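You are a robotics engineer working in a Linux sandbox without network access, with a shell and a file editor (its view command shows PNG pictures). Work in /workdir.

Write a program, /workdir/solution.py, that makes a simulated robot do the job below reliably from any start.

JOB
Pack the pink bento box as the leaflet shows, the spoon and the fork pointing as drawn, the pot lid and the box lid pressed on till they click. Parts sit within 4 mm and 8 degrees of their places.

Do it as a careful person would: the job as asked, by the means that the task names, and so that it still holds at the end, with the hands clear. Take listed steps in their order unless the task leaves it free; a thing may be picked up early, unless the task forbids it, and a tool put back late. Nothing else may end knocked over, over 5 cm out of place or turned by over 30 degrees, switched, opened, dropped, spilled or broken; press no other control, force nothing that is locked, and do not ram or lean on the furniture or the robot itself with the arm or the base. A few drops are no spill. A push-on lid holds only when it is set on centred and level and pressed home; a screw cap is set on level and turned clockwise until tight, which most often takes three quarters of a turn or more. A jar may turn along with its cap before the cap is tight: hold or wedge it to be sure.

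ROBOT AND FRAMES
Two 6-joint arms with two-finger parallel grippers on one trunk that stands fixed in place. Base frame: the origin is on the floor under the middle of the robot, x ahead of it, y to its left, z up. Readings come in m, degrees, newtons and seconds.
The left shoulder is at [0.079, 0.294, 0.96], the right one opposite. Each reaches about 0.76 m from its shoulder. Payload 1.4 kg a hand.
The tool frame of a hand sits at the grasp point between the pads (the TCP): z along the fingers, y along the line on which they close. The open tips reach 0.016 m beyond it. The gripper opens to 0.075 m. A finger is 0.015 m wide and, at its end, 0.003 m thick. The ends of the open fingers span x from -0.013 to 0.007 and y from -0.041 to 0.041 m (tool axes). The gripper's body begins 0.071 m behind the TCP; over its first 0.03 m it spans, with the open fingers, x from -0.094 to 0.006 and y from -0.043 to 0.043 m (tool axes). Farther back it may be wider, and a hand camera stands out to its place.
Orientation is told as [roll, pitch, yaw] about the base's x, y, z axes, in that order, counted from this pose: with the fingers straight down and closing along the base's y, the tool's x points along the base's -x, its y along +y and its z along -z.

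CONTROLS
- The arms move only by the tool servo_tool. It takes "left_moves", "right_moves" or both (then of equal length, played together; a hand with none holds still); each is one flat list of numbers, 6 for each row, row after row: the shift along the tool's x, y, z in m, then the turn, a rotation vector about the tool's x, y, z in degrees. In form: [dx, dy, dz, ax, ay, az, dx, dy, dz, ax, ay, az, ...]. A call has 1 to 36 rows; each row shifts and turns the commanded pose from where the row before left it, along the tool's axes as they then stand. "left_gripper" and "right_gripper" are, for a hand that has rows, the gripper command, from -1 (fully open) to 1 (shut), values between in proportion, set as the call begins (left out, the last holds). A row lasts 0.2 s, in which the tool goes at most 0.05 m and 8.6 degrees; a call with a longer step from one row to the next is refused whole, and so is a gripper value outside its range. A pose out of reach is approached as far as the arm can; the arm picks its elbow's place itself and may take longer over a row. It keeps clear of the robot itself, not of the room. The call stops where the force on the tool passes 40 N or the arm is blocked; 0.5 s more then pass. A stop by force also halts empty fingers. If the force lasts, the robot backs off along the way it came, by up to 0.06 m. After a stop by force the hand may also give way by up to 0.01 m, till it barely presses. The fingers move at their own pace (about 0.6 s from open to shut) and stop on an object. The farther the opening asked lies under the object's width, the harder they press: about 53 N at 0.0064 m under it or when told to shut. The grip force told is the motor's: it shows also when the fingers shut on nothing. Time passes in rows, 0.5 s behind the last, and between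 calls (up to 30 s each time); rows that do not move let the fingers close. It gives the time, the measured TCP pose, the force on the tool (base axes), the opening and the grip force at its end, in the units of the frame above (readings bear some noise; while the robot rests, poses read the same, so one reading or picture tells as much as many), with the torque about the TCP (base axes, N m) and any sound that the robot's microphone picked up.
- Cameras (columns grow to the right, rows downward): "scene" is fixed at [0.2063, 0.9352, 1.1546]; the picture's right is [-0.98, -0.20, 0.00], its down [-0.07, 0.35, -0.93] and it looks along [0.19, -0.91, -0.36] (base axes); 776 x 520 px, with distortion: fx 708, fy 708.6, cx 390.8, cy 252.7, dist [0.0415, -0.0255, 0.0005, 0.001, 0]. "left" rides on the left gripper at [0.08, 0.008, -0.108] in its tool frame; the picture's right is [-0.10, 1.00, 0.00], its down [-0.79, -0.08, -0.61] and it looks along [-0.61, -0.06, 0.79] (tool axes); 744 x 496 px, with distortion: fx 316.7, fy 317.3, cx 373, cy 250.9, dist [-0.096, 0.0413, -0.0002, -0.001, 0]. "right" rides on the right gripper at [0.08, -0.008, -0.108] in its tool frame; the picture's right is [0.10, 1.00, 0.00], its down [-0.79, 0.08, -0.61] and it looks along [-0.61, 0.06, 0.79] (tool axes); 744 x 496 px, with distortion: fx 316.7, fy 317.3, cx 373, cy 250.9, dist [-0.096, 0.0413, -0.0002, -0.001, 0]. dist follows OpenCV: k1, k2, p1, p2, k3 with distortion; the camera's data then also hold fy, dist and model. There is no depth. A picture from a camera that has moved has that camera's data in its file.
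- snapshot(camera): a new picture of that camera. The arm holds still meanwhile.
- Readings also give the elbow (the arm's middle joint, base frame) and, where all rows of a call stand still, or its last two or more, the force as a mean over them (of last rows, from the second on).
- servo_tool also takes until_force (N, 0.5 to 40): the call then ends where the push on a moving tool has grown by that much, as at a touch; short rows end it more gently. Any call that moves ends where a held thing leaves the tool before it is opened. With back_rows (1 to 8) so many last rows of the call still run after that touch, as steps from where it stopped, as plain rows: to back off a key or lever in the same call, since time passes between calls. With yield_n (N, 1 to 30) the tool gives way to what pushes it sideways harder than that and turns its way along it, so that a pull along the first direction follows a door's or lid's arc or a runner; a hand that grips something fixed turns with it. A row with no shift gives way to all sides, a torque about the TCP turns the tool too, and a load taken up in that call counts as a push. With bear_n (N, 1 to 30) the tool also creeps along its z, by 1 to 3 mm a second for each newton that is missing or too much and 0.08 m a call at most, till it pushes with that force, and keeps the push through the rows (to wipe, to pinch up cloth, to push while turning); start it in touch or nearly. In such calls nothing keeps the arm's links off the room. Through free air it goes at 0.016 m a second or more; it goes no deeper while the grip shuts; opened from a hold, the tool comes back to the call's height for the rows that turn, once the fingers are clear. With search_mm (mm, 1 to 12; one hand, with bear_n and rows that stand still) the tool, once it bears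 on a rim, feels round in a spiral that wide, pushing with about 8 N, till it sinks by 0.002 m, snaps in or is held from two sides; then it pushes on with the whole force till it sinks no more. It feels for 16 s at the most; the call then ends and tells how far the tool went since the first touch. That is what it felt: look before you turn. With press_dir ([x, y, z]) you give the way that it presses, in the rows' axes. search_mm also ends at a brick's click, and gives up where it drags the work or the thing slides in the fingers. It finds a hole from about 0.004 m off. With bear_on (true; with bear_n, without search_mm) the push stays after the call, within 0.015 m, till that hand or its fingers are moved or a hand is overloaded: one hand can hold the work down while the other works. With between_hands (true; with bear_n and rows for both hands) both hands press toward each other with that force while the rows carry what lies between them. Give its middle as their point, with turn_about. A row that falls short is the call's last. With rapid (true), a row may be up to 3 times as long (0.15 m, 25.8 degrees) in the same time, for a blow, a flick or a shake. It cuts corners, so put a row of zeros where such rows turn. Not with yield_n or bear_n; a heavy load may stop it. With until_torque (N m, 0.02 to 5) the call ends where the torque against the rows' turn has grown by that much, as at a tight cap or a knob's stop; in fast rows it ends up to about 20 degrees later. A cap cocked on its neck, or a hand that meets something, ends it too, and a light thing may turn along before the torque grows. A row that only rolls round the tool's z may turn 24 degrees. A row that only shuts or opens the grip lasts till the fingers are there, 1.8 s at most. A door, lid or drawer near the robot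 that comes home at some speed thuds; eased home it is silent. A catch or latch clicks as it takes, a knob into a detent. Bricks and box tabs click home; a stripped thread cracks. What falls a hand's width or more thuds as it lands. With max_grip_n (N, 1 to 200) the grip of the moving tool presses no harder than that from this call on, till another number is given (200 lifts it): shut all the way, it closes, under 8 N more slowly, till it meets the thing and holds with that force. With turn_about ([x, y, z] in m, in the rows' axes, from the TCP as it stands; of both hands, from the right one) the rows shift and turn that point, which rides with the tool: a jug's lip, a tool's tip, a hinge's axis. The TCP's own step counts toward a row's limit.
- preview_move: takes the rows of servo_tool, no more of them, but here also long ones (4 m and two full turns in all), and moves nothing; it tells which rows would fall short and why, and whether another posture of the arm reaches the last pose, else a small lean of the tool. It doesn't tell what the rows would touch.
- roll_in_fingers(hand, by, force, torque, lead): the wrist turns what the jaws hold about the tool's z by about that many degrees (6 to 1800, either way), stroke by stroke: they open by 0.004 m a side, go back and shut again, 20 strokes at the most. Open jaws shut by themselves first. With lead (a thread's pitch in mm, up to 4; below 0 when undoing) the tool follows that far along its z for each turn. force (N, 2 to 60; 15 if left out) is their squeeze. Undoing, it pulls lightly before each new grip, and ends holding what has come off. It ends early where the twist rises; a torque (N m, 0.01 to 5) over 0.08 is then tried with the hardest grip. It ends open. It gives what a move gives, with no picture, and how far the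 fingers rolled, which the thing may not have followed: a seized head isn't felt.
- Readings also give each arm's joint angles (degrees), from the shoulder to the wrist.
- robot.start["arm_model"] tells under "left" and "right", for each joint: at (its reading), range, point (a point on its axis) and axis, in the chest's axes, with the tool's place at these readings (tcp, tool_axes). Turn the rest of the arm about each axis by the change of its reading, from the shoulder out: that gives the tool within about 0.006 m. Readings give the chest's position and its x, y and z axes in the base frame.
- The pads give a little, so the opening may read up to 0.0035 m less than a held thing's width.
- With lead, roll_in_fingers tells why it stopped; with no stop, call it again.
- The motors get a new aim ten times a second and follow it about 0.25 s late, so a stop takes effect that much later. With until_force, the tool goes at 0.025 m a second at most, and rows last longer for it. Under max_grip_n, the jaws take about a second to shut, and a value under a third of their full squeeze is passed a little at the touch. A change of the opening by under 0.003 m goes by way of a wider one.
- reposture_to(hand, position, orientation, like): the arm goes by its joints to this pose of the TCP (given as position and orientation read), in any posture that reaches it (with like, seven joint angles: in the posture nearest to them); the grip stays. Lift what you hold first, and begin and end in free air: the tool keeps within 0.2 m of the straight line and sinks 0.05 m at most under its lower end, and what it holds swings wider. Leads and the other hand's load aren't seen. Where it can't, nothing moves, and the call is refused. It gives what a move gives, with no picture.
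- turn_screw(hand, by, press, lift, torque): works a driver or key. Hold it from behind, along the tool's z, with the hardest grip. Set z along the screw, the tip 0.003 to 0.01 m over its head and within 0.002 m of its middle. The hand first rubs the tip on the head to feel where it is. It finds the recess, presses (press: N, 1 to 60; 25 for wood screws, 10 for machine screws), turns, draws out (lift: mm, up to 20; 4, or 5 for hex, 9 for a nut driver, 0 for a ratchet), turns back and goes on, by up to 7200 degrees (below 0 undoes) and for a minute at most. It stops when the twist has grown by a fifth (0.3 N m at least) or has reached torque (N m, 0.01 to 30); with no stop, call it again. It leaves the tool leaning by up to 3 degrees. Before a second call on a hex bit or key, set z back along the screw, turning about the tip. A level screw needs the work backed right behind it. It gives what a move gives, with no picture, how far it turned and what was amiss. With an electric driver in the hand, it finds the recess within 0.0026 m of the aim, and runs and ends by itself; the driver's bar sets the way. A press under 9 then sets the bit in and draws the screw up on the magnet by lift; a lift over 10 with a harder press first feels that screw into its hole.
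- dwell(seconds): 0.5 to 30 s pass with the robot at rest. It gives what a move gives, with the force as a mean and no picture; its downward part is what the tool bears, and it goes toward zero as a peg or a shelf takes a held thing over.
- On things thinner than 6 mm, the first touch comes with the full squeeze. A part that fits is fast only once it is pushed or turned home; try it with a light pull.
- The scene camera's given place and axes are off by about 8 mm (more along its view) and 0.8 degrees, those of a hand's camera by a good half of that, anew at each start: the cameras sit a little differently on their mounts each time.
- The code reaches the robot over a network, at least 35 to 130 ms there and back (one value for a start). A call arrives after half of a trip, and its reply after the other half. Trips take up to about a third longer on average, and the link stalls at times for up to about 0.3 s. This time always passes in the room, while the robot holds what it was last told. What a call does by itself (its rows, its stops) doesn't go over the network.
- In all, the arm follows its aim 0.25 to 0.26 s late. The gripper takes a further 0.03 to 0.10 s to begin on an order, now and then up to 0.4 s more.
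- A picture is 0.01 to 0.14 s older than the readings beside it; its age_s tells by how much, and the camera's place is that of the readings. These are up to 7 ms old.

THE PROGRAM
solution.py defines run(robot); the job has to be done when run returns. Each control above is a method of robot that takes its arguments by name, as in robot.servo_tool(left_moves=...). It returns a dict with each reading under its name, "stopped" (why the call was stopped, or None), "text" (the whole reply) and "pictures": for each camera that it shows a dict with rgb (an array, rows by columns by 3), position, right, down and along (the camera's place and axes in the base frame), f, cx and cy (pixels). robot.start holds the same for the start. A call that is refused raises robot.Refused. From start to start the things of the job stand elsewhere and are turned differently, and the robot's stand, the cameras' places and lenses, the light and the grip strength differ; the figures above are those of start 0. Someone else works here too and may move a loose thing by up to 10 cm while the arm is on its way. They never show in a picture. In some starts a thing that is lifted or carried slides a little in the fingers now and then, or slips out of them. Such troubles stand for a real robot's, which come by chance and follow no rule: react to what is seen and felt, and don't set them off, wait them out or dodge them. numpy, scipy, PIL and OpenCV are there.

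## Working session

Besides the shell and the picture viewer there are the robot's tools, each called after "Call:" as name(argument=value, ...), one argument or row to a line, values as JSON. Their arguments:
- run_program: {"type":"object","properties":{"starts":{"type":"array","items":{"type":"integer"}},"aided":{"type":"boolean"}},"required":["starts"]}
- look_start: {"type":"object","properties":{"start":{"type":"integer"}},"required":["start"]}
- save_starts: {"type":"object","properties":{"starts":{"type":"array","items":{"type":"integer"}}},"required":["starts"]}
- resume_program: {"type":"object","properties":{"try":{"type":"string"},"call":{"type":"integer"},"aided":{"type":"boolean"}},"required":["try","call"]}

Start 0 reads:
time: 0.0
left_position: [0.3444, 0.1945, 0.974]
left_orientation: [0.3, -0.1, -0.1]
left_contact_force: [-1.4, -0.5, 0.1]
left_ft_torque: [-0.01, 0.02, 0.0]
left_gripper_width: 0.075
left_gripper_force: 0.1
left_joint angles: [18.0, 16.0, 0.0, 87.7, 76.3, 90.4, 17.9]
left_elbow: [0.1456, 0.2692, 1.2147]
right_position: [0.2764, -0.4391, 0.9713]
right_orientation: [-0.7, 0.5, -0.2]
right_contact_force: [-0.4, -1.4, -0.7]
right_ft_torque: [0.03, -0.01, 0.03]
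right_gripper_width: 0.0751
right_gripper_force: 0.1
right_joint angles: [-27.6, 5.2, 0.0, 101.2, 73.7, 90.9, -27.5]
right_elbow: [0.099, -0.3183, 1.2224]
chest position: [-0.0001, -0.0, 0.9599]
chest axes: [[1.0, 0.0, 0.0], [0.0, 1.0, 0.0], [0.0, 0.0, 1.0]]
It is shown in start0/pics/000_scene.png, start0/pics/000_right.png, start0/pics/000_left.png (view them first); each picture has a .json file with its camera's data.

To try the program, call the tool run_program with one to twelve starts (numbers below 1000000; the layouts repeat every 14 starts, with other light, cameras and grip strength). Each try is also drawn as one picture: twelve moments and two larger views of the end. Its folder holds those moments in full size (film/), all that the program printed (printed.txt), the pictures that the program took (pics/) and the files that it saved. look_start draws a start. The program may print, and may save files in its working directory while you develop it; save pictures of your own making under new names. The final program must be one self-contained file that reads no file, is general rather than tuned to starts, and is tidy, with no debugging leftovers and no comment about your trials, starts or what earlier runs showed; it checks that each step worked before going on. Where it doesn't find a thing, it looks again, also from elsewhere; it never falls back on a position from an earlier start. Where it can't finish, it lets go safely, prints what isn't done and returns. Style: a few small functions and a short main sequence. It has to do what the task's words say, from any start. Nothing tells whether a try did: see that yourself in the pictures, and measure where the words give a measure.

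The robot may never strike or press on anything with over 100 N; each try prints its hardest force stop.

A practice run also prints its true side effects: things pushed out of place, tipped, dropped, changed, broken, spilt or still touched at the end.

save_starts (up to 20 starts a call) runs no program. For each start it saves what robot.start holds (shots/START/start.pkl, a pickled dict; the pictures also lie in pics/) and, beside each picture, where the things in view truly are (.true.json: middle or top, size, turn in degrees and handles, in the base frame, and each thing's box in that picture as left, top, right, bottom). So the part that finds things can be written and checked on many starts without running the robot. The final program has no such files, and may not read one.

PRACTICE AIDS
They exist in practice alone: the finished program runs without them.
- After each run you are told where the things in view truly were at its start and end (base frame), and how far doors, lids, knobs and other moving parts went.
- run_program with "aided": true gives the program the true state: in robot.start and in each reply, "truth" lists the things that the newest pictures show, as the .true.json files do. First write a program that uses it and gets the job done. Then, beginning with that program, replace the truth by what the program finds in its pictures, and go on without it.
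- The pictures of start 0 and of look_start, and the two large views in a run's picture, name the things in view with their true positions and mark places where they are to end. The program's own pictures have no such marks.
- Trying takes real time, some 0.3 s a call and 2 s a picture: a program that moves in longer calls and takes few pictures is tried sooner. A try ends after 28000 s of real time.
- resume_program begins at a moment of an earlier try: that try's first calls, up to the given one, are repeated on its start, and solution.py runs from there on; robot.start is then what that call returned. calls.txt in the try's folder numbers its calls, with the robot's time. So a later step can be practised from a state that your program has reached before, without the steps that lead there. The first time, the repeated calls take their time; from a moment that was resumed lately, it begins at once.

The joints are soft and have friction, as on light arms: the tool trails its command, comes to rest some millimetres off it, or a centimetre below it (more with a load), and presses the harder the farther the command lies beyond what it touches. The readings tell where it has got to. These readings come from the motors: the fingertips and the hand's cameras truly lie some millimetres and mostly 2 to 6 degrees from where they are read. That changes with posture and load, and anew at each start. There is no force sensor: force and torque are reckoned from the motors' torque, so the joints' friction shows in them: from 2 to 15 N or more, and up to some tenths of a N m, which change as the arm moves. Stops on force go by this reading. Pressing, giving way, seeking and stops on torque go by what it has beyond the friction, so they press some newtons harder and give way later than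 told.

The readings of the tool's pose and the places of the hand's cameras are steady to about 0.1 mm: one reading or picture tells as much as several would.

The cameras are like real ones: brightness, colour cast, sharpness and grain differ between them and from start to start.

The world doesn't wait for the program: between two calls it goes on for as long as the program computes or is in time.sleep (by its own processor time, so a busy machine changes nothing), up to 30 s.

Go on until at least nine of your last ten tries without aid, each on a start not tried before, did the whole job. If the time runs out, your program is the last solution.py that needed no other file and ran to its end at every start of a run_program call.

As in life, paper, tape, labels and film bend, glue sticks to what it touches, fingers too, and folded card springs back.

```bash
cd /workdir; ls -laR . | head -50; cat start0/pics/*.json; nproc; python3 -c "import cv2,scipy,numpy;print(cv2.__version__,scipy.__version__,numpy.__version__)"
```

```text
.:
total 16
drwxr-xr-x  4 agent agent 4096 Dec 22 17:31 .
drwxr-xr-x 22 root  root  4096 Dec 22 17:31 ..
drwxr-xr-x  2 agent agent 4096 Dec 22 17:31 pics
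drwxr-xr-x  3 agent agent 4096 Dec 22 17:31 start0

./pics:
total 8
drwxr-xr-x 2 agent agent 4096 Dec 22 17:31 .
drwxr-xr-x 4 agent agent 4096 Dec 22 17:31 ..

./start0:
total 12
drwxr-xr-x 3 agent agent 4096 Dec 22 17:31 .
drwxr-xr-x 4 agent agent 4096 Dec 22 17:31 ..
drwxr-xr-x 2 agent agent 4096 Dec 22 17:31 pics

./start0/pics:
total 1424
drwxr-xr-x 2 agent agent   4096 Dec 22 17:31 .
drwxr-xr-x 3 agent agent   4096 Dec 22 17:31 ..
-rw-r--r-- 1 agent agent    273 Jan  1  1970 000_left.json
-rw-r--r-- 1 agent agent 461812 Jan  1  1970 000_left.png
-rw-r--r-- 1 agent agent    277 Jan  1  1970 000_right.json
-rw-r--r-- 1 agent agent 437704 Jan  1  1970 000_right.png
-rw-r--r-- 1 agent agent    274 Jan  1  1970 000_scene.json
-rw-r--r-- 1 agent agent 535875 Jan  1  1970 000_scene.png
{"position": [0.2637, 0.2022, 1.0809], "right": [0.1001, 0.995, 0.0055], "down": [0.7858, -0.0824, 0.6131], "along": [0.6104, -0.057, -0.79], "f": 316.7, "cx": 373.0, "cy": 250.9, "fy": 317.3, "dist": [-0.096, 0.0413, -0.0002, -0.001, 0], "model": "radial", "age_s": 0.019}{"position": [0.1971, -0.4457, 1.0807], "right": [-0.0949, 0.9954, -0.0117], "down": [0.7931, 0.0826, 0.6035], "along": [0.6017, 0.048, -0.7972], "f": 316.7, "cx": 373.0, "cy": 250.9, "fy": 317.3, "dist": [-0.096, 0.0413, -0.0002, -0.001, 0], "model": "radial", "age_s": 0.036}{"position": [0.2063, 0.9352, 1.1546], "right": [-0.98, -0.1992, 0.0], "down": [-0.0716, 0.3523, -0.9331], "along": [0.1859, -0.9144, -0.3595], "f": 708.0, "cx": 390.8, "cy": 252.7, "fy": 708.6, "dist": [0.0415, -0.0255, 0.0005, 0.001, 0], "model": "radial", "age_s": 0.039}2
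4.12.0 1.16.1 2.3.5
```

View /workdir/start0/pics/000_scene.png

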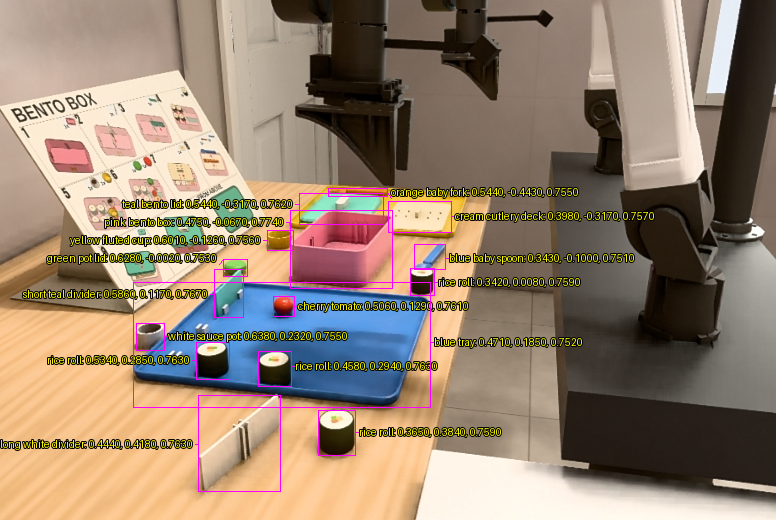

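View /workdir/start0/pics/000_left.png

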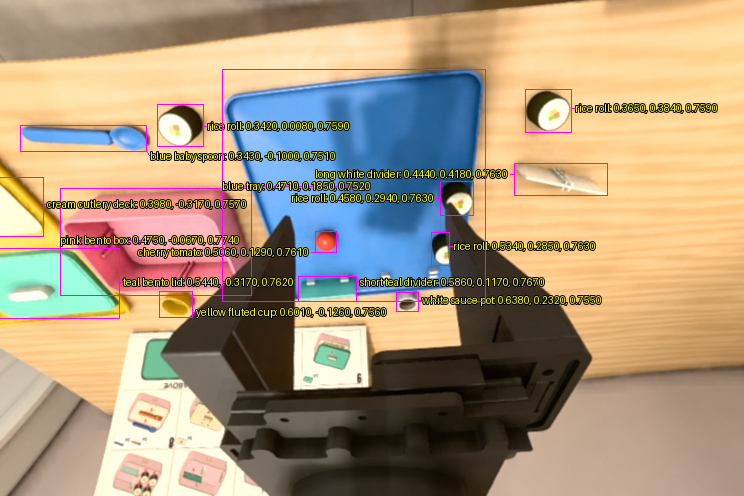

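View /workdir/start0/pics/000_right.png

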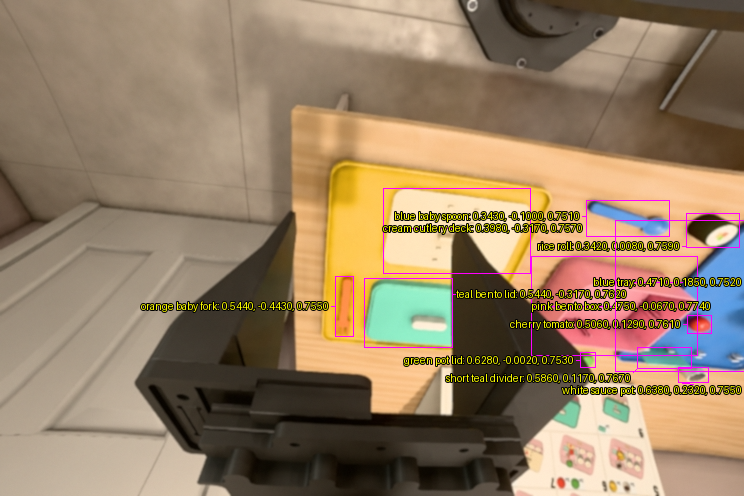

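Call:
save_starts(
  starts=[0,1,2,3,4,5,6,7,8,9,10,11,12,13],
)

```text
shots/0: start.pkl, pics/000_scene.true.json, pics/000_right.true.json, pics/000_left.true.json
shots/1: start.pkl, pics/000_scene.true.json, pics/000_right.true.json, pics/000_left.true.json
shots/2: start.pkl, pics/000_scene.true.json, pics/000_right.true.json, pics/000_left.true.json
shots/3: start.pkl, pics/000_scene.true.json, pics/000_right.true.json, pics/000_left.true.json
shots/4: start.pkl, pics/000_scene.true.json, pics/000_right.true.json, pics/000_left.true.json
shots/5: start.pkl, pics/000_scene.true.json, pics/000_right.true.json, pics/000_left.true.json
shots/6: start.pkl, pics/000_scene.true.json, pics/000_right.true.json, pics/000_left.true.json
shots/7: start.pkl, pics/000_scene.true.json, pics/000_right.true.json, pics/000_left.true.json
shots/8: start.pkl, pics/000_scene.true.json, pics/000_right.true.json, pics/000_left.true.json
shots/9: start.pkl, pics/000_scene.true.json, pics/000_right.true.json, pics/000_left.true.json
shots/10: start.pkl, pics/000_scene.true.json, pics/000_right.true.json, pics/000_left.true.json
shots/11: start.pkl, pics/000_scene.true.json, pics/000_right.true.json, pics/000_left.true.json
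shots/12: start.pkl, pics/000_scene.true.json, pics/000_right.true.json, pics/000_left.true.json
shots/13: start.pkl, pics/000_scene.true.json, pics/000_right.true.json, pics/000_left.true.json
```

```bash
cd /workdir; ls -R shots/0; cat shots/0/pics/000_scene.true.json; echo; python3 -c "
import pickle
s=pickle.load(open('shots/0/start.pkl','rb'))
for k,v in s.items():
    if k=='pictures':
        for c,p in v.items(): print(c,{a:(b.shape if hasattr(b,'shape') and b.ndim>1 else b) for a,b in p.items()})
    else: print(k,':',v)
"; pip list 2>/dev/null; free -g; which gcc g++ cc
```

```text
shots/0:
pics
start.pkl

shots/0/pics:
000_left.json
000_left.png
000_left.true.json
000_right.json
000_right.png
000_right.true.json
000_scene.json
000_scene.png
000_scene.true.json
{"time_s": 0.0, "things": [{"name": "pink bento box", "centre": [0.475, -0.067, 0.774], "size": [0.176, 0.116, 0.058], "yaw": 86.0, "tilt": 0, "foot_top_z": [0.745, 0.803], "box": [290, 210, 392, 288]}, {"name": "long white divider", "centre": [0.444, 0.418, 0.763], "size": [0.109, 0.011, 0.036], "yaw": -107.0, "tilt": 0, "foot_top_z": [0.745, 0.781], "box": [198, 395, 280, 491]}, {"name": "short teal divider", "centre": [0.586, 0.117, 0.767], "size": [0.082, 0.003, 0.036], "yaw": -90.0, "tilt": 0, "foot_top_z": [0.749, 0.785], "box": [214, 269, 243, 317]}, {"name": "rice roll", "centre": [0.534, 0.285, 0.763], "size": [0.034, 0.034, 0.028], "yaw": -167.0, "tilt": 0, "foot_top_z": [0.749, 0.777], "box": [196, 342, 229, 379]}, {"name": "rice roll", "centre": [0.342, 0.008, 0.759], "size": [0.034, 0.034, 0.028], "yaw": -5.0, "tilt": 0, "foot_top_z": [0.745, 0.773], "box": [410, 268, 434, 295]}, {"name": "rice roll", "centre": [0.458, 0.294, 0.763], "size": [0.034, 0.034, 0.028], "yaw": 10.0, "tilt": 0, "foot_top_z":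 [0.749, 0.777], "box": [258, 351, 291, 386]}, {"name": "rice roll", "centre": [0.365, 0.384, 0.759], "size": [0.034, 0.034, 0.028], "yaw": -59.0, "tilt": 0, "foot_top_z": [0.745, 0.773], "box": [318, 410, 355, 455]}, {"name": "yellow fluted cup", "centre": [0.601, -0.126, 0.756], "size": [0.044, 0.044, 0.022], "yaw": 22.0, "tilt": 0, "foot_top_z": [0.745, 0.767], "box": [267, 230, 293, 250]}, {"name": "cherry tomato", "centre": [0.506, 0.129, 0.761], "size": [0.027, 0.027, 0.024], "yaw": -4.0, "tilt": 0, "foot_top_z": [0.749, 0.772], "box": [273, 296, 294, 316]}, {"name": "white sauce pot", "centre": [0.638, 0.232, 0.755], "size": [0.032, 0.032, 0.021], "yaw": 171.0, "tilt": 0, "foot_top_z": [0.745, 0.766], "box": [136, 323, 164, 350]}, {"name": "cream cutlery deck", "centre": [0.398, -0.317, 0.757], "size": [0.168, 0.108, 0.017], "yaw": -90.0, "tilt": 0, "foot_top_z": [0.749, 0.766], "box": [388, 201, 451, 232]}, {"name": "blue baby spoon", "centre": [0.343, -0.1, 0.751], "size": [0.123, 0.026, 0.012], "yaw": -99.0, "tilt": 0, "foot_top_z": [0.745, 0.757], "box": [414, 244, 445, 269]}, {"name": "orange baby fork", "centre": [0.544, -0.443, 0.755], "size": [0.122, 0.022, 0.012], "yaw": -180.0, "tilt": 0, "foot_top_z": [0.749, 0.76], "box": [328, 188, 387, 196]}, {"name": "green pot lid", "centre": [0.628, -0.002, 0.753], "size": [0.034, 0.034, 0.016], "yaw": 130.0, "tilt": 0, "foot_top_z": [0.745, 0.761], "box": [223, 259, 247, 276]}, {"name": "teal bento lid", "centre": [0.544, -0.317, 0.762], "size": [0.185, 0.125, 0.027], "yaw": -90.0, "tilt": 0, "foot_top_z": [0.749, 0.776], "box": [299, 193, 383, 224]}, {"name": "blue tray", "centre": [0.471, 0.185, 0.752], "size": [0.26, 0.3, 0.014], "yaw": -90.0, "tilt": 0, "foot_top_z": [0.745, 0.759], "box": [133, 282, 430, 407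]}]}
stopped : None
text : time: 0.0
left_position: [0.3444, 0.1945, 0.974]
left_orientation: [0.3, -0.1, -0.1]
left_contact_force: [-1.4, -0.5, 0.1]
left_ft_torque: [-0.01, 0.02, 0.0]
left_gripper_width: 0.075
left_gripper_force: 0.1
left_joint angles: [18.0, 16.0, 0.0, 87.7, 76.3, 90.4, 17.9]
left_elbow: [0.1456, 0.2692, 1.2147]
right_position: [0.2764, -0.4391, 0.9713]
right_orientation: [-0.7, 0.5, -0.2]
right_contact_force: [-0.4, -1.4, -0.7]
right_ft_torque: [0.03, -0.01, 0.03]
right_gripper_width: 0.0751
right_gripper_force: 0.1
right_joint angles: [-27.6, 5.2, 0.0, 101.2, 73.7, 90.9, -27.5]
right_elbow: [0.099, -0.3183, 1.2224]
chest position: [-0.0001, -0.0, 0.9599]
chest axes: [[1.0, 0.0, 0.0], [0.0, 1.0, 0.0], [0.0, 0.0, 1.0]]
time : 0.0
left_position : [0.3444, 0.1945, 0.974]
left_orientation : [0.3, -0.1, -0.1]
left_contact_force : [-1.4, -0.5, 0.1]
left_ft_torque : [-0.01, 0.02, 0.0]
left_gripper_width : 0.075
left_gripper_force : 0.1
left_joint angles : [18.0, 16.0, 0.0, 87.7, 76.3, 90.4, 17.9]
left_elbow : [0.1456, 0.2692, 1.2147]
right_position : [0.2764, -0.4391, 0.9713]
right_orientation : [-0.7, 0.5, -0.2]
right_contact_force : [-0.4, -1.4, -0.7]
right_ft_torque : [0.03, -0.01, 0.03]
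right_gripper_width : 0.0751
right_gripper_force : 0.1
right_joint angles : [-27.6, 5.2, 0.0, 101.2, 73.7, 90.9, -27.5]
right_elbow : [0.099, -0.3183, 1.2224]
chest position : [-0.0001, -0.0, 0.9599]
chest axes : [[1.0, 0.0, 0.0], [0.0, 1.0, 0.0], [0.0, 0.0, 1.0]]
scene {'position': array([0.2063, 0.9352, 1.1546]), 'right': array([-0.98  , -0.1992,  0.    ]), 'down': array([-0.0716,  0.3523, -0.9331]), 'along': array([ 0.1859, -0.9144, -0.3595]), 'f': 708.0, 'cx': 390.8, 'cy': 252.7, 'fy': 708.6, 'dist': array([ 0.0415, -0.0255,  0.0005,  0.001 ,  0.    ]), 'model': 'radial', 'age_s': 0.039, 'rgb': (520, 776, 3)}
right {'position': array([ 0.1971, -0.4457,  1.0807]), 'right': array([-0.0949,  0.9954, -0.0117]), 'down': array([0.7931, 0.0826, 0.6035]), 'along': array([ 0.6017,  0.048 , -0.7972]), 'f': 316.7, 'cx': 373.0, 'cy': 250.9, 'fy': 317.3, 'dist': array([-0.096 ,  0.0413, -0.0002, -0.001 ,  0.    ]), 'model': 'radial', 'age_s': 0.036, 'rgb': (496, 744, 3)}
left {'position': array([0.2637, 0.2022, 1.0809]), 'right': array([0.1001, 0.995 , 0.0055]), 'down': array([ 0.7858, -0.0824,  0.6131]), 'along': array([ 0.6104, -0.057 , -0.79  ]), 'f': 316.7, 'cx': 373.0, 'cy': 250.9, 'fy': 317.3, 'dist': array([-0.096 ,  0.0413, -0.0002, -0.001 ,  0.    ]), 'model': 'radial', 'age_s': 0.019, 'rgb': (496, 744, 3)}
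arm_model : {'left': {'at': [18.0, 15.95, 0.0, 87.71, 76.35, 90.36, 17.87], 'range': [[-148.0, 173.0], [-88.0, 118.0], [0.0, 0.0], [2.0, 175.0], [-88.0, 88.0], [2.0, 178.0], [-118.0, 118.0]], 'point': [[0.06, 0.3, -0.0409], [0.079, 0.2938, 0.0], [0.079, 0.2938, 0.0], [0.148, 0.2714, 0.2538], [0.3879, 0.1934, 0.2543], [0.4255, 0.1812, 0.1802], [0.388, 0.1937, 0.145]], 'axis': [[0.0, 0.0, -1.0], [0.3091, 0.951, 0.0], [0.0, 0.0, 0.0], [0.3091, 0.951, 0.0], [0.3091, 0.951, 0.0], [0.951, -0.3091, -0.0002], [-0.0017, -0.006, 1.0]], 'slides': [False, False, False, False, False, False, False], 'tcp': [0.3442, 0.1945, 0.0139], 'tool_axes': [[-1.0, 0.0023, -0.0017], [0.0023, 1.0, 0.006], [0.0017, 0.006, -1.0]]}, 'right': {'at': [-27.64, 5.23, 0.0, 101.19, 73.74, 90.86, -27.49], 'range': [[-148.0, 173.0], [-88.0, 118.0], [0.0, 0.0], [2.0, 175.0], [-88.0, 88.0], [2.0, 178.0], [-118.0, 118.0]], 'point': [[0.06, -0.3, -0.0409], [0.0777, -0.3093, 0.0], [0.0777, -0.3093, 0.0], [0.099, -0.3204, 0.2629], [0.3223, -0.4373, 0.2512], [0.357, -0.4556, 0.1771], [0.3217, -0.4377, 0.1419]], 'axis': [[0.0, 0.0, 1.0], [0.464, 0.8859, 0.0], [0.0, 0.0, 0.0], [0.464, 0.8859, 0.0], [0.464, 0.8859, 0.0], [-0.8859, 0.464, 0.0028], [-0.0094, -0.0119, -0.9999]], 'slides': [False, False, False, False, False, False, False], 'tcp': [0.2765, -0.4391, 0.0113], 'tool_axes': [[-1.0, 0.0027, 0.0094], [0.0026, 0.9999, -0.012], [-0.0094, -0.0119, -0.9999]]}}
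               total        used        free      shared  buff/cache   available
Mem:               3           0           3           0           0           3
Swap:              0           0           0which: no gcc in (/usr/local/sbin:/usr/local/bin:/usr/sbin:/usr/bin:/sbin:/bin)
which: no g++ in (/usr/local/sbin:/usr/local/bin:/usr/sbin:/usr/bin:/sbin:/bin)
which: no cc in (/usr/local/sbin:/usr/local/bin:/usr/sbin:/usr/bin:/sbin:/bin)
```

```bash
cd /workdir; mkdir -p tmp; cat > tmp/lst.py <<'E'
import json,sys
for s in range(14):
    T={}
    for c in ['scene','left','right']:
        for t in json.load(open(f'shots/{s}/pics/000_{c}.true.json'))['things']:
            T[(t['name'],tuple(t['centre']))]=t
    print('---',s)
    for k,t in sorted(T.items()):
        print('  ',t['name'],t['centre'],t['size'],t['yaw'],t['tilt'],t['foot_top_z'],{a:b for a,b in t.items() if a not in('name','centre','size','yaw','tilt','foot_top_z','box')} or '')
E
python3 tmp/lst.py | head -120
python3 -c "
from PIL import Image
for g in range(2):
    W=Image.new('RGB',(776*2,520*2))
    for i in range(4):
        W.paste(Image.open(f'shots/{g*4+i}/pics/000_scene.png'),((i%2)*776,(i//2)*520))
    W.save(f'tmp/m{g}.png')
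"
```

```text
--- 0
   blue baby spoon [0.343, -0.1, 0.751] [0.123, 0.026, 0.012] -99.0 0 [0.745, 0.757] 
   blue tray [0.471, 0.185, 0.752] [0.26, 0.3, 0.014] -90.0 0 [0.745, 0.759] 
   cherry tomato [0.506, 0.129, 0.761] [0.027, 0.027, 0.024] -4.0 0 [0.749, 0.772] 
   cream cutlery deck [0.398, -0.317, 0.757] [0.168, 0.108, 0.017] -90.0 0 [0.749, 0.766] 
   green pot lid [0.628, -0.002, 0.753] [0.034, 0.034, 0.016] 130.0 0 [0.745, 0.761] 
   long white divider [0.444, 0.418, 0.763] [0.109, 0.011, 0.036] -107.0 0 [0.745, 0.781] 
   orange baby fork [0.544, -0.443, 0.755] [0.122, 0.022, 0.012] -180.0 0 [0.749, 0.76] 
   pink bento box [0.475, -0.067, 0.774] [0.176, 0.116, 0.058] 86.0 0 [0.745, 0.803] 
   rice roll [0.342, 0.008, 0.759] [0.034, 0.034, 0.028] -5.0 0 [0.745, 0.773] 
   rice roll [0.365, 0.384, 0.759] [0.034, 0.034, 0.028] -59.0 0 [0.745, 0.773] 
   rice roll [0.458, 0.294, 0.763] [0.034, 0.034, 0.028] 10.0 0 [0.749, 0.777] 
   rice roll [0.534, 0.285, 0.763] [0.034, 0.034, 0.028] -167.0 0 [0.749, 0.777] 
   short teal divider [0.586, 0.117, 0.767] [0.082, 0.003, 0.036] -90.0 0 [0.749, 0.785] 
   teal bento lid [0.544, -0.317, 0.762] [0.185, 0.125, 0.027] -90.0 0 [0.749, 0.776] 
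   white sauce pot [0.638, 0.232, 0.755] [0.032, 0.032, 0.021] 171.0 0 [0.745, 0.766] 
   yellow fluted cup [0.601, -0.126, 0.756] [0.044, 0.044, 0.022] 22.0 0 [0.745, 0.767] 
--- 1
   blue baby spoon [0.409, -0.286, 0.755] [0.123, 0.026, 0.012] -177.0 0 [0.749, 0.76] 
   blue tray [0.471, 0.335, 0.752] [0.26, 0.3, 0.014] -90.0 0 [0.745, 0.759] 
   cherry tomato [0.446, 0.331, 0.761] [0.027, 0.027, 0.024] 104.0 0 [0.749, 0.772] 
   cream cutlery deck [0.404, -0.16, 0.757] [0.168, 0.108, 0.017] -87.0 0 [0.749, 0.766] 
   green pot lid [0.38, 0.558, 0.753] [0.034, 0.034, 0.016] -22.0 0 [0.745, 0.761] 
   long white divider [0.69, 0.357, 0.763] [0.109, 0.011, 0.036] 66.0 0 [0.745, 0.781] 
   orange baby fork [0.555, -0.279, 0.755] [0.122, 0.022, 0.012] -177.0 0 [0.749, 0.76] 
   pink bento box [0.521, 0.071, 0.774] [0.176, 0.116, 0.058] 38.0 0 [0.745, 0.803] 
   rice roll [0.3, 0.285, 0.759] [0.034, 0.034, 0.028] 70.0 0 [0.745, 0.773] 
   rice roll [0.346, 0.041, 0.759] [0.034, 0.034, 0.028] 158.0 0 [0.745, 0.773] 
   rice roll [0.543, 0.309, 0.763] [0.034, 0.034, 0.028] -65.0 0 [0.749, 0.777] 
   rice roll [0.545, 0.242, 0.763] [0.034, 0.034, 0.028] -152.0 0 [0.749, 0.777] 
   short teal divider [0.586, 0.267, 0.767] [0.082, 0.003, 0.036] -90.0 0 [0.749, 0.785] 
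   teal bento lid [0.55, -0.153, 0.762] [0.185, 0.125, 0.027] -87.0 0 [0.749, 0.776] 
   white sauce pot [0.3, 0.354, 0.755] [0.032, 0.032, 0.021] 171.0 0 [0.745, 0.766] 
   yellow fluted cup [0.466, 0.558, 0.756] [0.044, 0.044, 0.022] 155.0 0 [0.745, 0.767] 
--- 2
   blue baby spoon [0.398, -0.443, 0.755] [0.123, 0.026, 0.012] -180.0 0 [0.749, 0.76] 
   cherry tomato [0.545, 0.112, 0.761] [0.027, 0.027, 0.024] -19.0 0 [0.749, 0.772] 
   cream cutlery deck [0.398, -0.317, 0.757] [0.168, 0.108, 0.017] -90.0 0 [0.749, 0.766] 
   green pot lid [0.697, 0.252, 0.753] [0.034, 0.034, 0.016] -46.0 0 [0.745, 0.761] 
   long white divider [0.683, 0.183, 0.763] [0.109, 0.011, 0.036] -6.0 0 [0.745, 0.781] 
   orange baby fork [0.544, -0.443, 0.755] [0.122, 0.022, 0.012] -180.0 0 [0.749, 0.76] 
   pink bento box [0.394, -0.086, 0.774] [0.176, 0.116, 0.058] 58.0 0 [0.745, 0.803] 
   rice roll [0.445, 0.185, 0.763] [0.034, 0.034, 0.028] 93.0 0 [0.749, 0.777] 
   rice roll [0.492, 0.278, 0.763] [0.034, 0.034, 0.028] -136.0 0 [0.749, 0.777] 
   rice roll [0.59, 0.027, 0.759] [0.034, 0.034, 0.028] 161.0 0 [0.745, 0.773] 
   rice roll [0.593, -0.076, 0.759] [0.034, 0.034, 0.028] 50.0 0 [0.745, 0.773] 
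   short teal divider [0.586, 0.117, 0.767] [0.082, 0.003, 0.036] -90.0 0 [0.749, 0.785] 
   teal bento lid [0.544, -0.317, 0.762] [0.185, 0.125, 0.027] -90.0 0 [0.749, 0.776] 
   white sauce pot [0.373, 0.373, 0.755] [0.032, 0.032, 0.021] 74.0 0 [0.745, 0.766] 
   yellow fluted cup [0.467, 0.413, 0.756] [0.044, 0.044, 0.022] 68.0 0 [0.745, 0.767] 
   yellow tray [0.471, -0.345, 0.751] [0.26, 0.3, 0.012] -90.0 0 [0.745, 0.757] 
--- 3
   blue baby spoon [0.398, -0.443, 0.755] [0.123, 0.026, 0.012] -180.0 0 [0.749, 0.76] 
   blue tray [0.471, 0.185, 0.752] [0.26, 0.3, 0.014] -90.0 0 [0.745, 0.759] 
   cherry tomato [0.341, -0.141, 0.757] [0.027, 0.027, 0.024] 115.0 0 [0.745, 0.769] 
   cream cutlery deck [0.398, -0.317, 0.757] [0.168, 0.108, 0.017] -90.0 0 [0.749, 0.766] 
   green pot lid [0.405, 0.364, 0.753] [0.034, 0.034, 0.016] -154.0 0 [0.745, 0.761] 
   long white divider [0.669, 0.192, 0.763] [0.109, 0.011, 0.036] -99.0 0 [0.745, 0.781] 
   orange baby fork [0.634, -0.481, 0.751] [0.122, 0.022, 0.012] -159.0 0 [0.745, 0.757] 
   pink bento box [0.501, -0.09, 0.774] [0.176, 0.116, 0.058] 147.0 0 [0.745, 0.803] 
   rice roll [0.321, 0.362, 0.759] [0.034, 0.034, 0.028] 5.0 0 [0.745, 0.773] 
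   rice roll [0.506, 0.161, 0.763] [0.034, 0.034, 0.028] 174.0 0 [0.749, 0.777] 
   rice roll [0.506, 0.292, 0.763] [0.034, 0.034, 0.028] -135.0 0 [0.749, 0.777] 
   rice roll [0.568, 0.394, 0.759] [0.034, 0.034, 0.028] 82.0 0 [0.745, 0.773] 
   short teal divider [0.586, 0.117, 0.767] [0.082, 0.003, 0.036] -90.0 0 [0.749, 0.785] 
   teal bento lid [0.544, -0.317, 0.762] [0.185, 0.125, 0.027] -90.0 0 [0.749, 0.776] 
   white sauce pot [0.495, 0.371, 0.755] [0.032, 0.032, 0.021] -154.0 0 [0.745, 0.766] 
   yellow fluted cup [0.534, 0.088, 0.76] [0.044, 0.044, 0.022] -55.0 0 [0.749, 0.771] 
--- 4
   blue baby spoon [0.398, -0.293, 0.755] [0.123, 0.026, 0.012] -180.0 0 [0.749, 0.76] 
   cherry tomato [0.617, 0.085, 0.757] [0.027, 0.027, 0.024] 1.0 0 [0.745, 0.769] 
   cream cutlery deck [0.398, -0.167, 0.757] [0.168, 0.108, 0.017] -90.0 0 [0.749, 0.766] 
   green pot lid [0.474, 0.4, 0.757] [0.034, 0.034, 0.016] -77.0 0 [0.749, 0.765] 
   long white divider [0.698, 0.408, 0.763] [0.109, 0.011, 0.036] -83.0 0 [0.745, 0.781] 
   orange baby fork [0.582, -0.347, 0.751] [0.122, 0.022, 0.012] -10.0 0 [0.745, 0.757] 
   pink bento box [0.507, 0.064, 0.774] [0.176, 0.116, 0.058] 86.0 0 [0.745, 0.803] 
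   rice roll [0.353, 0.037, 0.759] [0.034, 0.034, 0.028] 92.0 0 [0.745, 0.773] 
   rice roll [0.365, 0.265, 0.763] [0.034, 0.034, 0.028] -80.0 0 [0.749, 0.777] 
   rice roll [0.42, 0.51, 0.759] [0.034, 0.034, 0.028] 172.0 0 [0.745, 0.773] 
   rice roll [0.53, 0.412, 0.763] [0.034, 0.034, 0.028] 179.0 0 [0.749, 0.777] 
   short teal divider [0.586, 0.267, 0.767] [0.082, 0.003, 0.036] -90.0 0 [0.749, 0.785] 
   teal bento lid [0.544, -0.167, 0.762] [0.185, 0.125, 0.027] -90.0 0 [0.749, 0.776] 
   white sauce pot [0.317, 0.513, 0.755] [0.032, 0.032, 0.021] -177.0 0 [0.745, 0.766] 
   yellow fluted cup [0.395, 0.112, 0.756] [0.044, 0.044, 0.022] -31.0 0 [0.745, 0.767] 
   yellow tray [0.471, -0.195, 0.751] [0.26, 0.3, 0.012] -90.0 0 [0.745, 0.757] 
--- 5
   blue baby spoon [0.448, -0.443, 0.755] [0.123, 0.026, 0.012] -180.0 0 [0.749, 0.76] 
   cherry tomato [0.72, 0.257, 0.757] [0.027, 0.027, 0.024] -133.0 0 [0.745, 0.769] 
   cream cutlery deck [0.448, -0.317, 0.757] [0.168, 0.108, 0.017] -90.0 0 [0.749, 0.766] 
   green pot lid [0.501, 0.071, 0.758] [0.034, 0.034, 0.016] -69.0 5 [0.748, 0.768] 
   long white divider [0.473, 0.227, 0.767] [0.109, 0.011, 0.036] 98.0 0 [0.749, 0.785] 
   orange baby fork [0.594, -0.443, 0.755] [0.122, 0.022, 0.012] -180.0 0 [0.749, 0.76] 
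   pink bento box [0.577, -0.098, 0.774] [0.176, 0.116, 0.058] 85.0 0 [0.745, 0.803] 
   rice roll [0.401, 0.279, 0.763] [0.034, 0.034, 0.028] -15.0 0 [0.749, 0.777] 
   rice roll [0.417, -0.123, 0.759] [0.034, 0.034, 0.028] -88.0 0 [0.745, 0.773] 
   rice roll [0.538, 0.192, 0.763] [0.034, 0.034, 0.028] 104.0 0 [0.749, 0.777] 
   rice roll [0.55, 0.379, 0.759] [0.034, 0.034, 0.028] -174.0 0 [0.745, 0.773] 
   short teal divider [0.636, 0.117, 0.767] [0.082, 0.003, 0.036] -90.0 0 [0.749, 0.785] 
   teal bento lid [0.594, -0.317, 0.762] [0.185, 0.125, 0.027] -90.0 0 [0.749, 0.776] 
   white sauce pot [0.344, 0.075, 0.755] [0.032, 0.032, 0.021] 170.0 0 [0.745, 0.766] 
   yellow fluted cup [0.697, 0.175, 0.756] [0.044, 0.044, 0.022] -135.0 0 [0.745, 0.767] 
   yellow tray [0.521, -0.345, 0.751] [0.26, 0.3, 0.012] -90.0 0 [0.745, 0.757] 
--- 6
   blue baby spoon [0.345, -0.486, 0.751] [0.123, 0.026, 0.012] 2.0 0 [0.745, 0.757] 
   cherry tomato [0.593, 0.234, 0.761] [0.027, 0.027, 0.024] 26.0 0 [0.749, 0.772] 
   cream cutlery deck [0.398, -0.317, 0.757] [0.168, 0.108, 0.017] -90.0 0 [0.749, 0.766] 
   green pot lid [0.426, 0.37, 0.753] [0.034, 0.034, 0.016] -2.0 0 [0.745, 0.761] 
   long white divider [0.52, 0.375, 0.763] [0.109, 0.011, 0.036] -155.0 0 [0.745, 0.781] 
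   orange baby fork [0.534, -0.497, 0.751] [0.122, 0.022, 0.012] 179.0 0 [0.745, 0.757] 
   pink bento box [0.529, -0.064, 0.774] [0.176, 0.116, 0.058] -157.0 0 [0.745, 0.803] 
   rice roll [0.35, 0.197, 0.763] [0.034, 0.034, 0.028] 83.0 0 [0.749, 0.777] 
   rice roll [0.365, -0.161, 0.759] [0.034, 0.034, 0.028] 64.0 0 [0.745, 0.773] 
   rice roll [0.436, 0.076, 0.763] [0.034, 0.034, 0.028] 140.0 0 [0.749, 0.777] 
   rice roll [0.525, 0.129, 0.763] [0.034, 0.034, 0.028] 26.0 0 [0.749, 0.777] 
   short teal divider [0.586, 0.117, 0.767] [0.082, 0.003, 0.036] -90.0 0 [0.749, 0.785] 
   teal bento lid [0.544, -0.317, 0.762] [0.185, 0.125, 0.027] -90.0 0 [0.749, 0.776] 
   white sauce pot [0.667, 0.187, 0.755] [0.032, 0.032, 0.021] 16.0 0 [0.745, 0.766] 
   yellow fluted cup [0.334, 0.391, 0.756] [0.044, 0.044, 0.022] 135.0 0 [0.745, 0.767] 
   yellow tray [0.471, -0.345, 0.751] [0.26, 0.3, 0.012] -90.0 0 [0.745, 0.757] 
--- 7Exception ignored on flushing sys.stdout:
BrokenPipeError: [Errno 32] Broken pipe
```

View /workdir/tmp/m0.png

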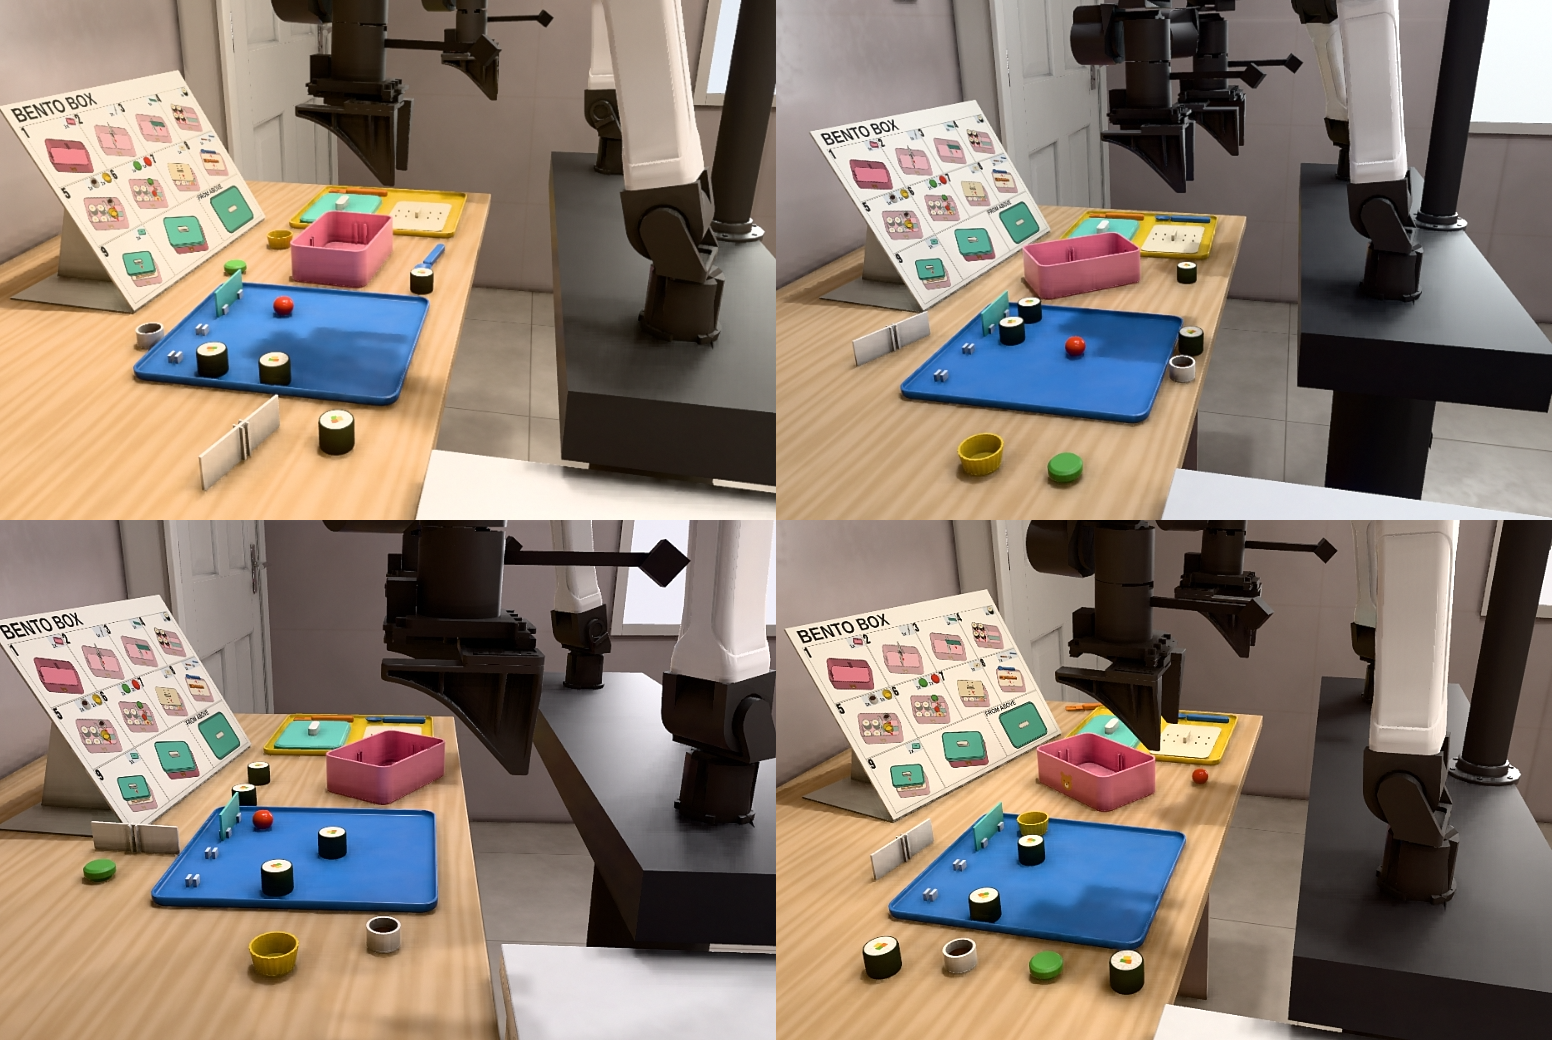

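```bash
cd /workdir; python3 tmp/lst.py | tail -n +120 | cut -c1-110 | sed -E 's/\[0\.[0-9]+, 0\.[0-9]+, 0\.0[0-9]+\] (-?[0-9]+\.0) /\1 /'; python3 -c "
import pickle
for s in range(14):
    d=pickle.load(open(f'shots/{s}/start.pkl','rb'))
    print(s,d['left_position'],d['right_position'],d['chest position'],d['chest axes'][0], d['pictures']['scene']['position'], d['pictures']['left']['f'],d['pictures']['left']['rgb'].shape,d['pictures']['scene']['rgb'].shape)
"
```

```text
--- 7
   blue baby spoon [0.344, -0.457, 0.751] -176.0 0 [0.745, 0.757] 
   blue tray [0.471, 0.235, 0.752] -90.0 0 [0.745, 0.759] 
   cherry tomato [0.428, 0.253, 0.761] 104.0 0 [0.749, 0.772] 
   cream cutlery deck [0.398, -0.267, 0.757] -90.0 0 [0.749, 0.766] 
   green pot lid [0.676, 0.237, 0.753] -60.0 0 [0.745, 0.761] 
   long white divider [0.432, 0.059, 0.763] 56.0 0 [0.745, 0.781] 
   orange baby fork [0.544, -0.393, 0.755] -180.0 0 [0.749, 0.76] 
   pink bento box [0.563, -0.043, 0.774] 75.0 0 [0.745, 0.803] 
   rice roll [0.356, 0.413, 0.759] 62.0 0 [0.745, 0.773] 
   rice roll [0.479, 0.248, 0.763] -78.0 0 [0.749, 0.777] 
   rice roll [0.516, 0.322, 0.763] -36.0 0 [0.749, 0.777] 
   rice roll [0.549, 0.165, 0.763] -174.0 0 [0.749, 0.777] 
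   short teal divider [0.586, 0.167, 0.767] -90.0 0 [0.749, 0.785] 
   teal bento lid [0.544, -0.267, 0.762] -90.0 0 [0.749, 0.776] 
   white sauce pot [0.303, 0.291, 0.755] -156.0 0 [0.745, 0.766] 
   yellow fluted cup [0.713, 0.322, 0.756] -153.0 0 [0.745, 0.767] 
--- 8
   blue baby spoon [0.348, -0.393, 0.755] -180.0 0 [0.749, 0.76] 
   blue tray [0.421, 0.235, 0.752] -90.0 0 [0.745, 0.759] 
   cherry tomato [0.374, 0.08, 0.757] -175.0 0 [0.745, 0.769] 
   cream cutlery deck [0.348, -0.267, 0.757] -90.0 0 [0.749, 0.766] 
   green pot lid [0.231, 0.219, 0.753] -125.0 0 [0.745, 0.761] 
   long white divider [0.634, 0.257, 0.763] -147.0 0 [0.745, 0.781] 
   orange baby fork [0.246, -0.396, 0.751] -81.0 0 [0.745, 0.757] 
   pink bento box [0.372, -0.049, 0.774] 90.0 0 [0.745, 0.803] 
   rice roll [0.272, 0.066, 0.759] -39.0 0 [0.745, 0.773] 
   rice roll [0.469, 0.144, 0.763] 160.0 0 [0.749, 0.777] 
   rice roll [0.52, 0.08, 0.759] 78.0 0 [0.745, 0.773] 
   rice roll [0.669, 0.352, 0.759] -8.0 0 [0.745, 0.773] 
   short teal divider [0.536, 0.167, 0.767] -90.0 0 [0.749, 0.785] 
   teal bento lid [0.494, -0.267, 0.762] -90.0 0 [0.749, 0.776] 
   white sauce pot [0.402, 0.427, 0.755] 144.0 0 [0.745, 0.766] 
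   yellow fluted cup [0.481, 0.448, 0.756] -83.0 0 [0.745, 0.767] 
--- 9
   blue baby spoon [0.401, -0.415, 0.755] 178.0 0 [0.749, 0.76] 
   blue tray [0.471, 0.185, 0.752] -90.0 0 [0.745, 0.759] 
   cherry tomato [0.339, 0.379, 0.757] 33.0 0 [0.745, 0.769] 
   cream cutlery deck [0.407, -0.289, 0.757] -93.0 0 [0.749, 0.766] 
   green pot lid [0.358, -0.005, 0.753] 117.0 0 [0.745, 0.761] 
   long white divider [0.453, 0.201, 0.767] 53.0 0 [0.749, 0.785] 
   orange baby fork [0.547, -0.421, 0.755] 178.0 0 [0.749, 0.76] 
   pink bento box [0.537, -0.069, 0.774] 16.0 0 [0.745, 0.803] 
   rice roll [0.413, 0.389, 0.759] 159.0 0 [0.745, 0.773] 
   rice roll [0.477, 0.109, 0.763] -51.0 0 [0.749, 0.777] 
   rice roll [0.533, 0.221, 0.763] 88.0 0 [0.749, 0.777] 
   rice roll [0.719, 0.302, 0.759] 15.0 0 [0.745, 0.773] 
   short teal divider [0.586, 0.117, 0.767] -90.0 0 [0.749, 0.785] 
   teal bento lid [0.553, -0.295, 0.762] -93.0 0 [0.749, 0.776] 
   white sauce pot [0.473, 0.401, 0.755] 159.0 0 [0.745, 0.766] 
   yellow fluted cup [0.328, -0.141, 0.756] 13.0 0 [0.745, 0.767] 
--- 10
   blue baby spoon [0.407, -0.342, 0.755] -177.0 0 [0.749, 0.76] 
   blue tray [0.471, 0.285, 0.752] -90.0 0 [0.745, 0.759] 
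   cherry tomato [0.584, 0.111, 0.757] -108.0 0 [0.745, 0.769] 
   cream cutlery deck [0.4, -0.216, 0.757] -87.0 0 [0.749, 0.766] 
   green pot lid [0.315, -0.029, 0.753] 176.0 0 [0.745, 0.761] 
   long white divider [0.465, 0.261, 0.767] -48.0 0 [0.749, 0.785] 
   orange baby fork [0.553, -0.334, 0.755] -177.0 0 [0.749, 0.76] 
   pink bento box [0.487, 0.012, 0.774] -93.0 0 [0.745, 0.803] 
   rice roll [0.347, 0.445, 0.759] -116.0 0 [0.745, 0.773] 
   rice roll [0.359, 0.043, 0.759] 5.0 0 [0.745, 0.773] 
   rice roll [0.526, 0.394, 0.763] 128.0 0 [0.749, 0.777] 
   rice roll [0.635, 0.453, 0.759] -117.0 0 [0.745, 0.773] 
   short teal divider [0.586, 0.217, 0.767] -90.0 0 [0.749, 0.785] 
   teal bento lid [0.546, -0.208, 0.762] -87.0 0 [0.749, 0.776] 
   white sauce pot [0.377, 0.335, 0.759] 4.0 0 [0.749, 0.77] 
   yellow fluted cup [0.301, 0.231, 0.756] 40.0 0 [0.745, 0.767] 
--- 11
   blue baby spoon [0.364, -0.373, 0.755] -180.0 0 [0.749, 0.76] 
   blue tray [0.421, 0.235, 0.752] -90.0 0 [0.745, 0.759] 
   cherry tomato [0.467, 0.244, 0.761] -159.0 0 [0.749, 0.772] 
   cream cutlery deck [0.364, -0.247, 0.757] -90.0 0 [0.749, 0.766] 
   green pot lid [0.301, 0.204, 0.757] -170.0 0 [0.749, 0.765] 
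   long white divider [0.61, 0.256, 0.763] -132.0 0 [0.745, 0.781] 
   orange baby fork [0.51, -0.373, 0.755] -180.0 0 [0.749, 0.76] 
   pink bento box [0.427, -0.011, 0.774] -91.0 0 [0.745, 0.803] 
   rice roll [0.249, 0.238, 0.759] -2.0 0 [0.745, 0.773] 
   rice roll [0.275, 0.058, 0.759] 51.0 0 [0.745, 0.773] 
   rice roll [0.46, 0.339, 0.763] -98.0 0 [0.749, 0.777] 
   rice roll [0.503, 0.425, 0.759] 96.0 0 [0.745, 0.773] 
   short teal divider [0.536, 0.167, 0.767] -90.0 0 [0.749, 0.785] 
   teal bento lid [0.51, -0.247, 0.762] -90.0 0 [0.749, 0.776] 
   white sauce pot [0.488, 0.191, 0.759] -8.0 0 [0.749, 0.77] 
   yellow fluted cup [0.282, -0.048, 0.756] -89.0 0 [0.745, 0.767] 
--- 12
   blue baby spoon [0.408, -0.369, 0.755] 180.0 0 [0.749, 0.76] 
   blue tray [0.457, 0.231, 0.752] -91.0 0 [0.745, 0.759] 
   cherry tomato [0.494, 0.195, 0.761] -122.0 0 [0.749, 0.772] 
   cream cutlery deck [0.409, -0.243, 0.757] -90.0 0 [0.749, 0.766] 
   green pot lid [0.36, 0.311, 0.757] 13.0 0 [0.749, 0.765] 
   long white divider [0.679, 0.216, 0.763] 158.0 0 [0.745, 0.781] 
   orange baby fork [0.554, -0.37, 0.755] 180.0 0 [0.749, 0.76] 
   pink bento box [0.472, -0.02, 0.774] -177.0 0 [0.745, 0.803] 
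   rice roll [0.418, 0.185, 0.763] -157.0 0 [0.749, 0.777] 
   rice roll [0.456, 0.301, 0.763] -156.0 0 [0.749, 0.777] 
   rice roll [0.482, 0.136, 0.763] 5.0 0 [0.749, 0.777] 
   rice roll [0.555, 0.339, 0.763] -173.0 0 [0.749, 0.777] 
   short teal divider [0.571, 0.161, 0.767] -91.0 0 [0.749, 0.785] 
   teal bento lid [0.555, -0.244, 0.762] -90.0 0 [0.749, 0.776] 
   white sauce pot [0.773, 0.288, 0.755] -49.0 0 [0.745, 0.766] 
   yellow fluted cup [0.618, -0.087, 0.756] -138.0 0 [0.745, 0.767] 
--- 13
   blue baby spoon [0.336, -0.387, 0.751] 1.0 0 [0.745, 0.757] 
   cherry tomato [0.53, 0.064, 0.757] -35.0 0 [0.745, 0.769] 
   cream cutlery deck [0.341, -0.196, 0.757] -88.0 0 [0.749, 0.766] 
   green pot lid [0.482, 0.255, 0.757] 175.0 0 [0.749, 0.765] 
   long white divider [0.601, 0.452, 0.763] 152.0 0 [0.745, 0.781] 
   orange baby fork [0.492, -0.316, 0.755] -178.0 0 [0.749, 0.76] 
   pink bento box [0.422, 0.026, 0.774] -83.0 0 [0.745, 0.803] 
   rice roll [0.251, 0.196, 0.759] -48.0 0 [0.745, 0.773] 
   rice roll [0.348, 0.393, 0.763] -73.0 0 [0.749, 0.777] 
   rice roll [0.387, 0.464, 0.759] 159.0 0 [0.745, 0.773] 
   rice roll [0.473, 0.317, 0.763] 8.0 0 [0.749, 0.777] 
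   short teal divider [0.536, 0.217, 0.767] -90.0 0 [0.749, 0.785] 
   teal bento lid [0.487, -0.19, 0.762] -88.0 0 [0.749, 0.776] 
   white sauce pot [0.507, 0.383, 0.759] 22.0 0 [0.749, 0.77] 
   yellow fluted cup [0.288, 0.039, 0.756] -121.0 0 [0.745, 0.767] 
   yellow tray [0.415, -0.221, 0.751] -88.0 0 [0.745, 0.757] 
0 [0.3444, 0.1945, 0.974] [0.2764, -0.4391, 0.9713] [-0.0001, -0.0, 0.9599] [1.0, 0.0, 0.0] [0.2063 0.9352 1.1546] 316.7 (496, 744, 3) (520, 776, 3)
1 [0.317, 0.2346, 0.9738] [0.2713, -0.0207, 0.9752] [0.0002, 0.0002, 0.9599] [1.0, 0.0004, 0.0] [0.1894 1.0605 1.1538] 316.7 (496, 744, 3) (520, 776, 3)
2 [0.2727, 0.4551, 0.9731] [0.3058, -0.131, 0.9744] [-0.0002, -0.0001, 0.9601] [1.0, 0.0004, 0.0] [0.3306 0.932  1.109 ] 316.7 (496, 744, 3) (520, 776, 3)
3 [0.316, 0.2313, 0.9736] [0.2657, -0.0641, 1.0013] [0.0, 0.0001, 0.9601] [1.0, 0.0004, 0.0] [0.1658 0.9178 1.1996] 316.7 (496, 744, 3) (520, 776, 3)
4 [0.1813, 0.5267, 1.0005] [0.3096, -0.3721, 0.9732] [0.0, 0.0, 0.9601] [1.0, 0.0, 0.0] [0.0519 0.9916 1.0956] 316.7 (496, 744, 3) (520, 776, 3)
5 [0.2851, 0.4345, 1.0014] [0.3235, -0.2255, 1.0042] [-0.0001, 0.0001, 0.96] [1.0, 0.0, 0.0] [-0.0846 -0.8199  1.1325] 316.7 (496, 744, 3) (520, 776, 3)
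6 [0.2726, 0.447, 0.9721] [0.3354, -0.2076, 0.9741] [-0.0, -0.0, 0.9599] [1.0, 0.0, 0.0] [ 0.2475 -0.96    1.1486] 316.7 (496, 744, 3) (520, 776, 3)
7 [0.3228, 0.2328, 0.9736] [0.3221, -0.0931, 0.9741] [0.0001, -0.0, 0.9599] [1.0, 0.0, 0.0] [ 0.1618 -0.8936  1.2599] 316.7 (496, 744, 3) (520, 776, 3)
8 [0.282, 0.1772, 0.9998] [0.2853, -0.427, 0.9723] [-0.0001, -0.0, 0.9599] [1.0, 0.0004, 0.0] [-0.0734 -0.7939  1.1418] 316.7 (496, 744, 3) (520, 776, 3)
9 [0.3008, 0.148, 0.9748] [0.2797, -0.4384, 0.9718] [0.0001, 0.0001, 0.96] [1.0, 0.0004, 0.0] [-0.0191  0.7887  1.1362] 316.7 (496, 744, 3) (520, 776, 3)
10 [0.334, 0.3201, 0.9736] [0.3021, -0.3962, 0.9695] [-0.0, 0.0001, 0.96] [1.0, 0.0004, 0.0] [ 0.151  -0.0859  1.8591] 316.7 (496, 744, 3) (520, 776, 3)
11 [0.2851, 0.175, 1.0098] [0.2699, -0.05, 0.9729] [-0.0, 0.0001, 0.96] [1.0, 0.0004, 0.0] [0.0809 0.927  1.1645] 316.7 (496, 744, 3) (520, 776, 3)
12 [0.3312, 0.217, 0.9741] [0.2814, -0.439, 1.0064] [0.0, 0.0001, 0.9601] [1.0, 0.0, 0.0] [-0.1108  1.0596  1.1183] 316.7 (496, 744, 3) (520, 776, 3)
13 [0.2013, 0.5204, 0.9715] [0.3039, -0.3917, 0.9696] [0.0, 0.0, 0.9601] [1.0, 0.0004, 0.0] [-0.5822 -0.8178  2.0056] 316.7 (496, 744, 3) (520, 776, 3)
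```

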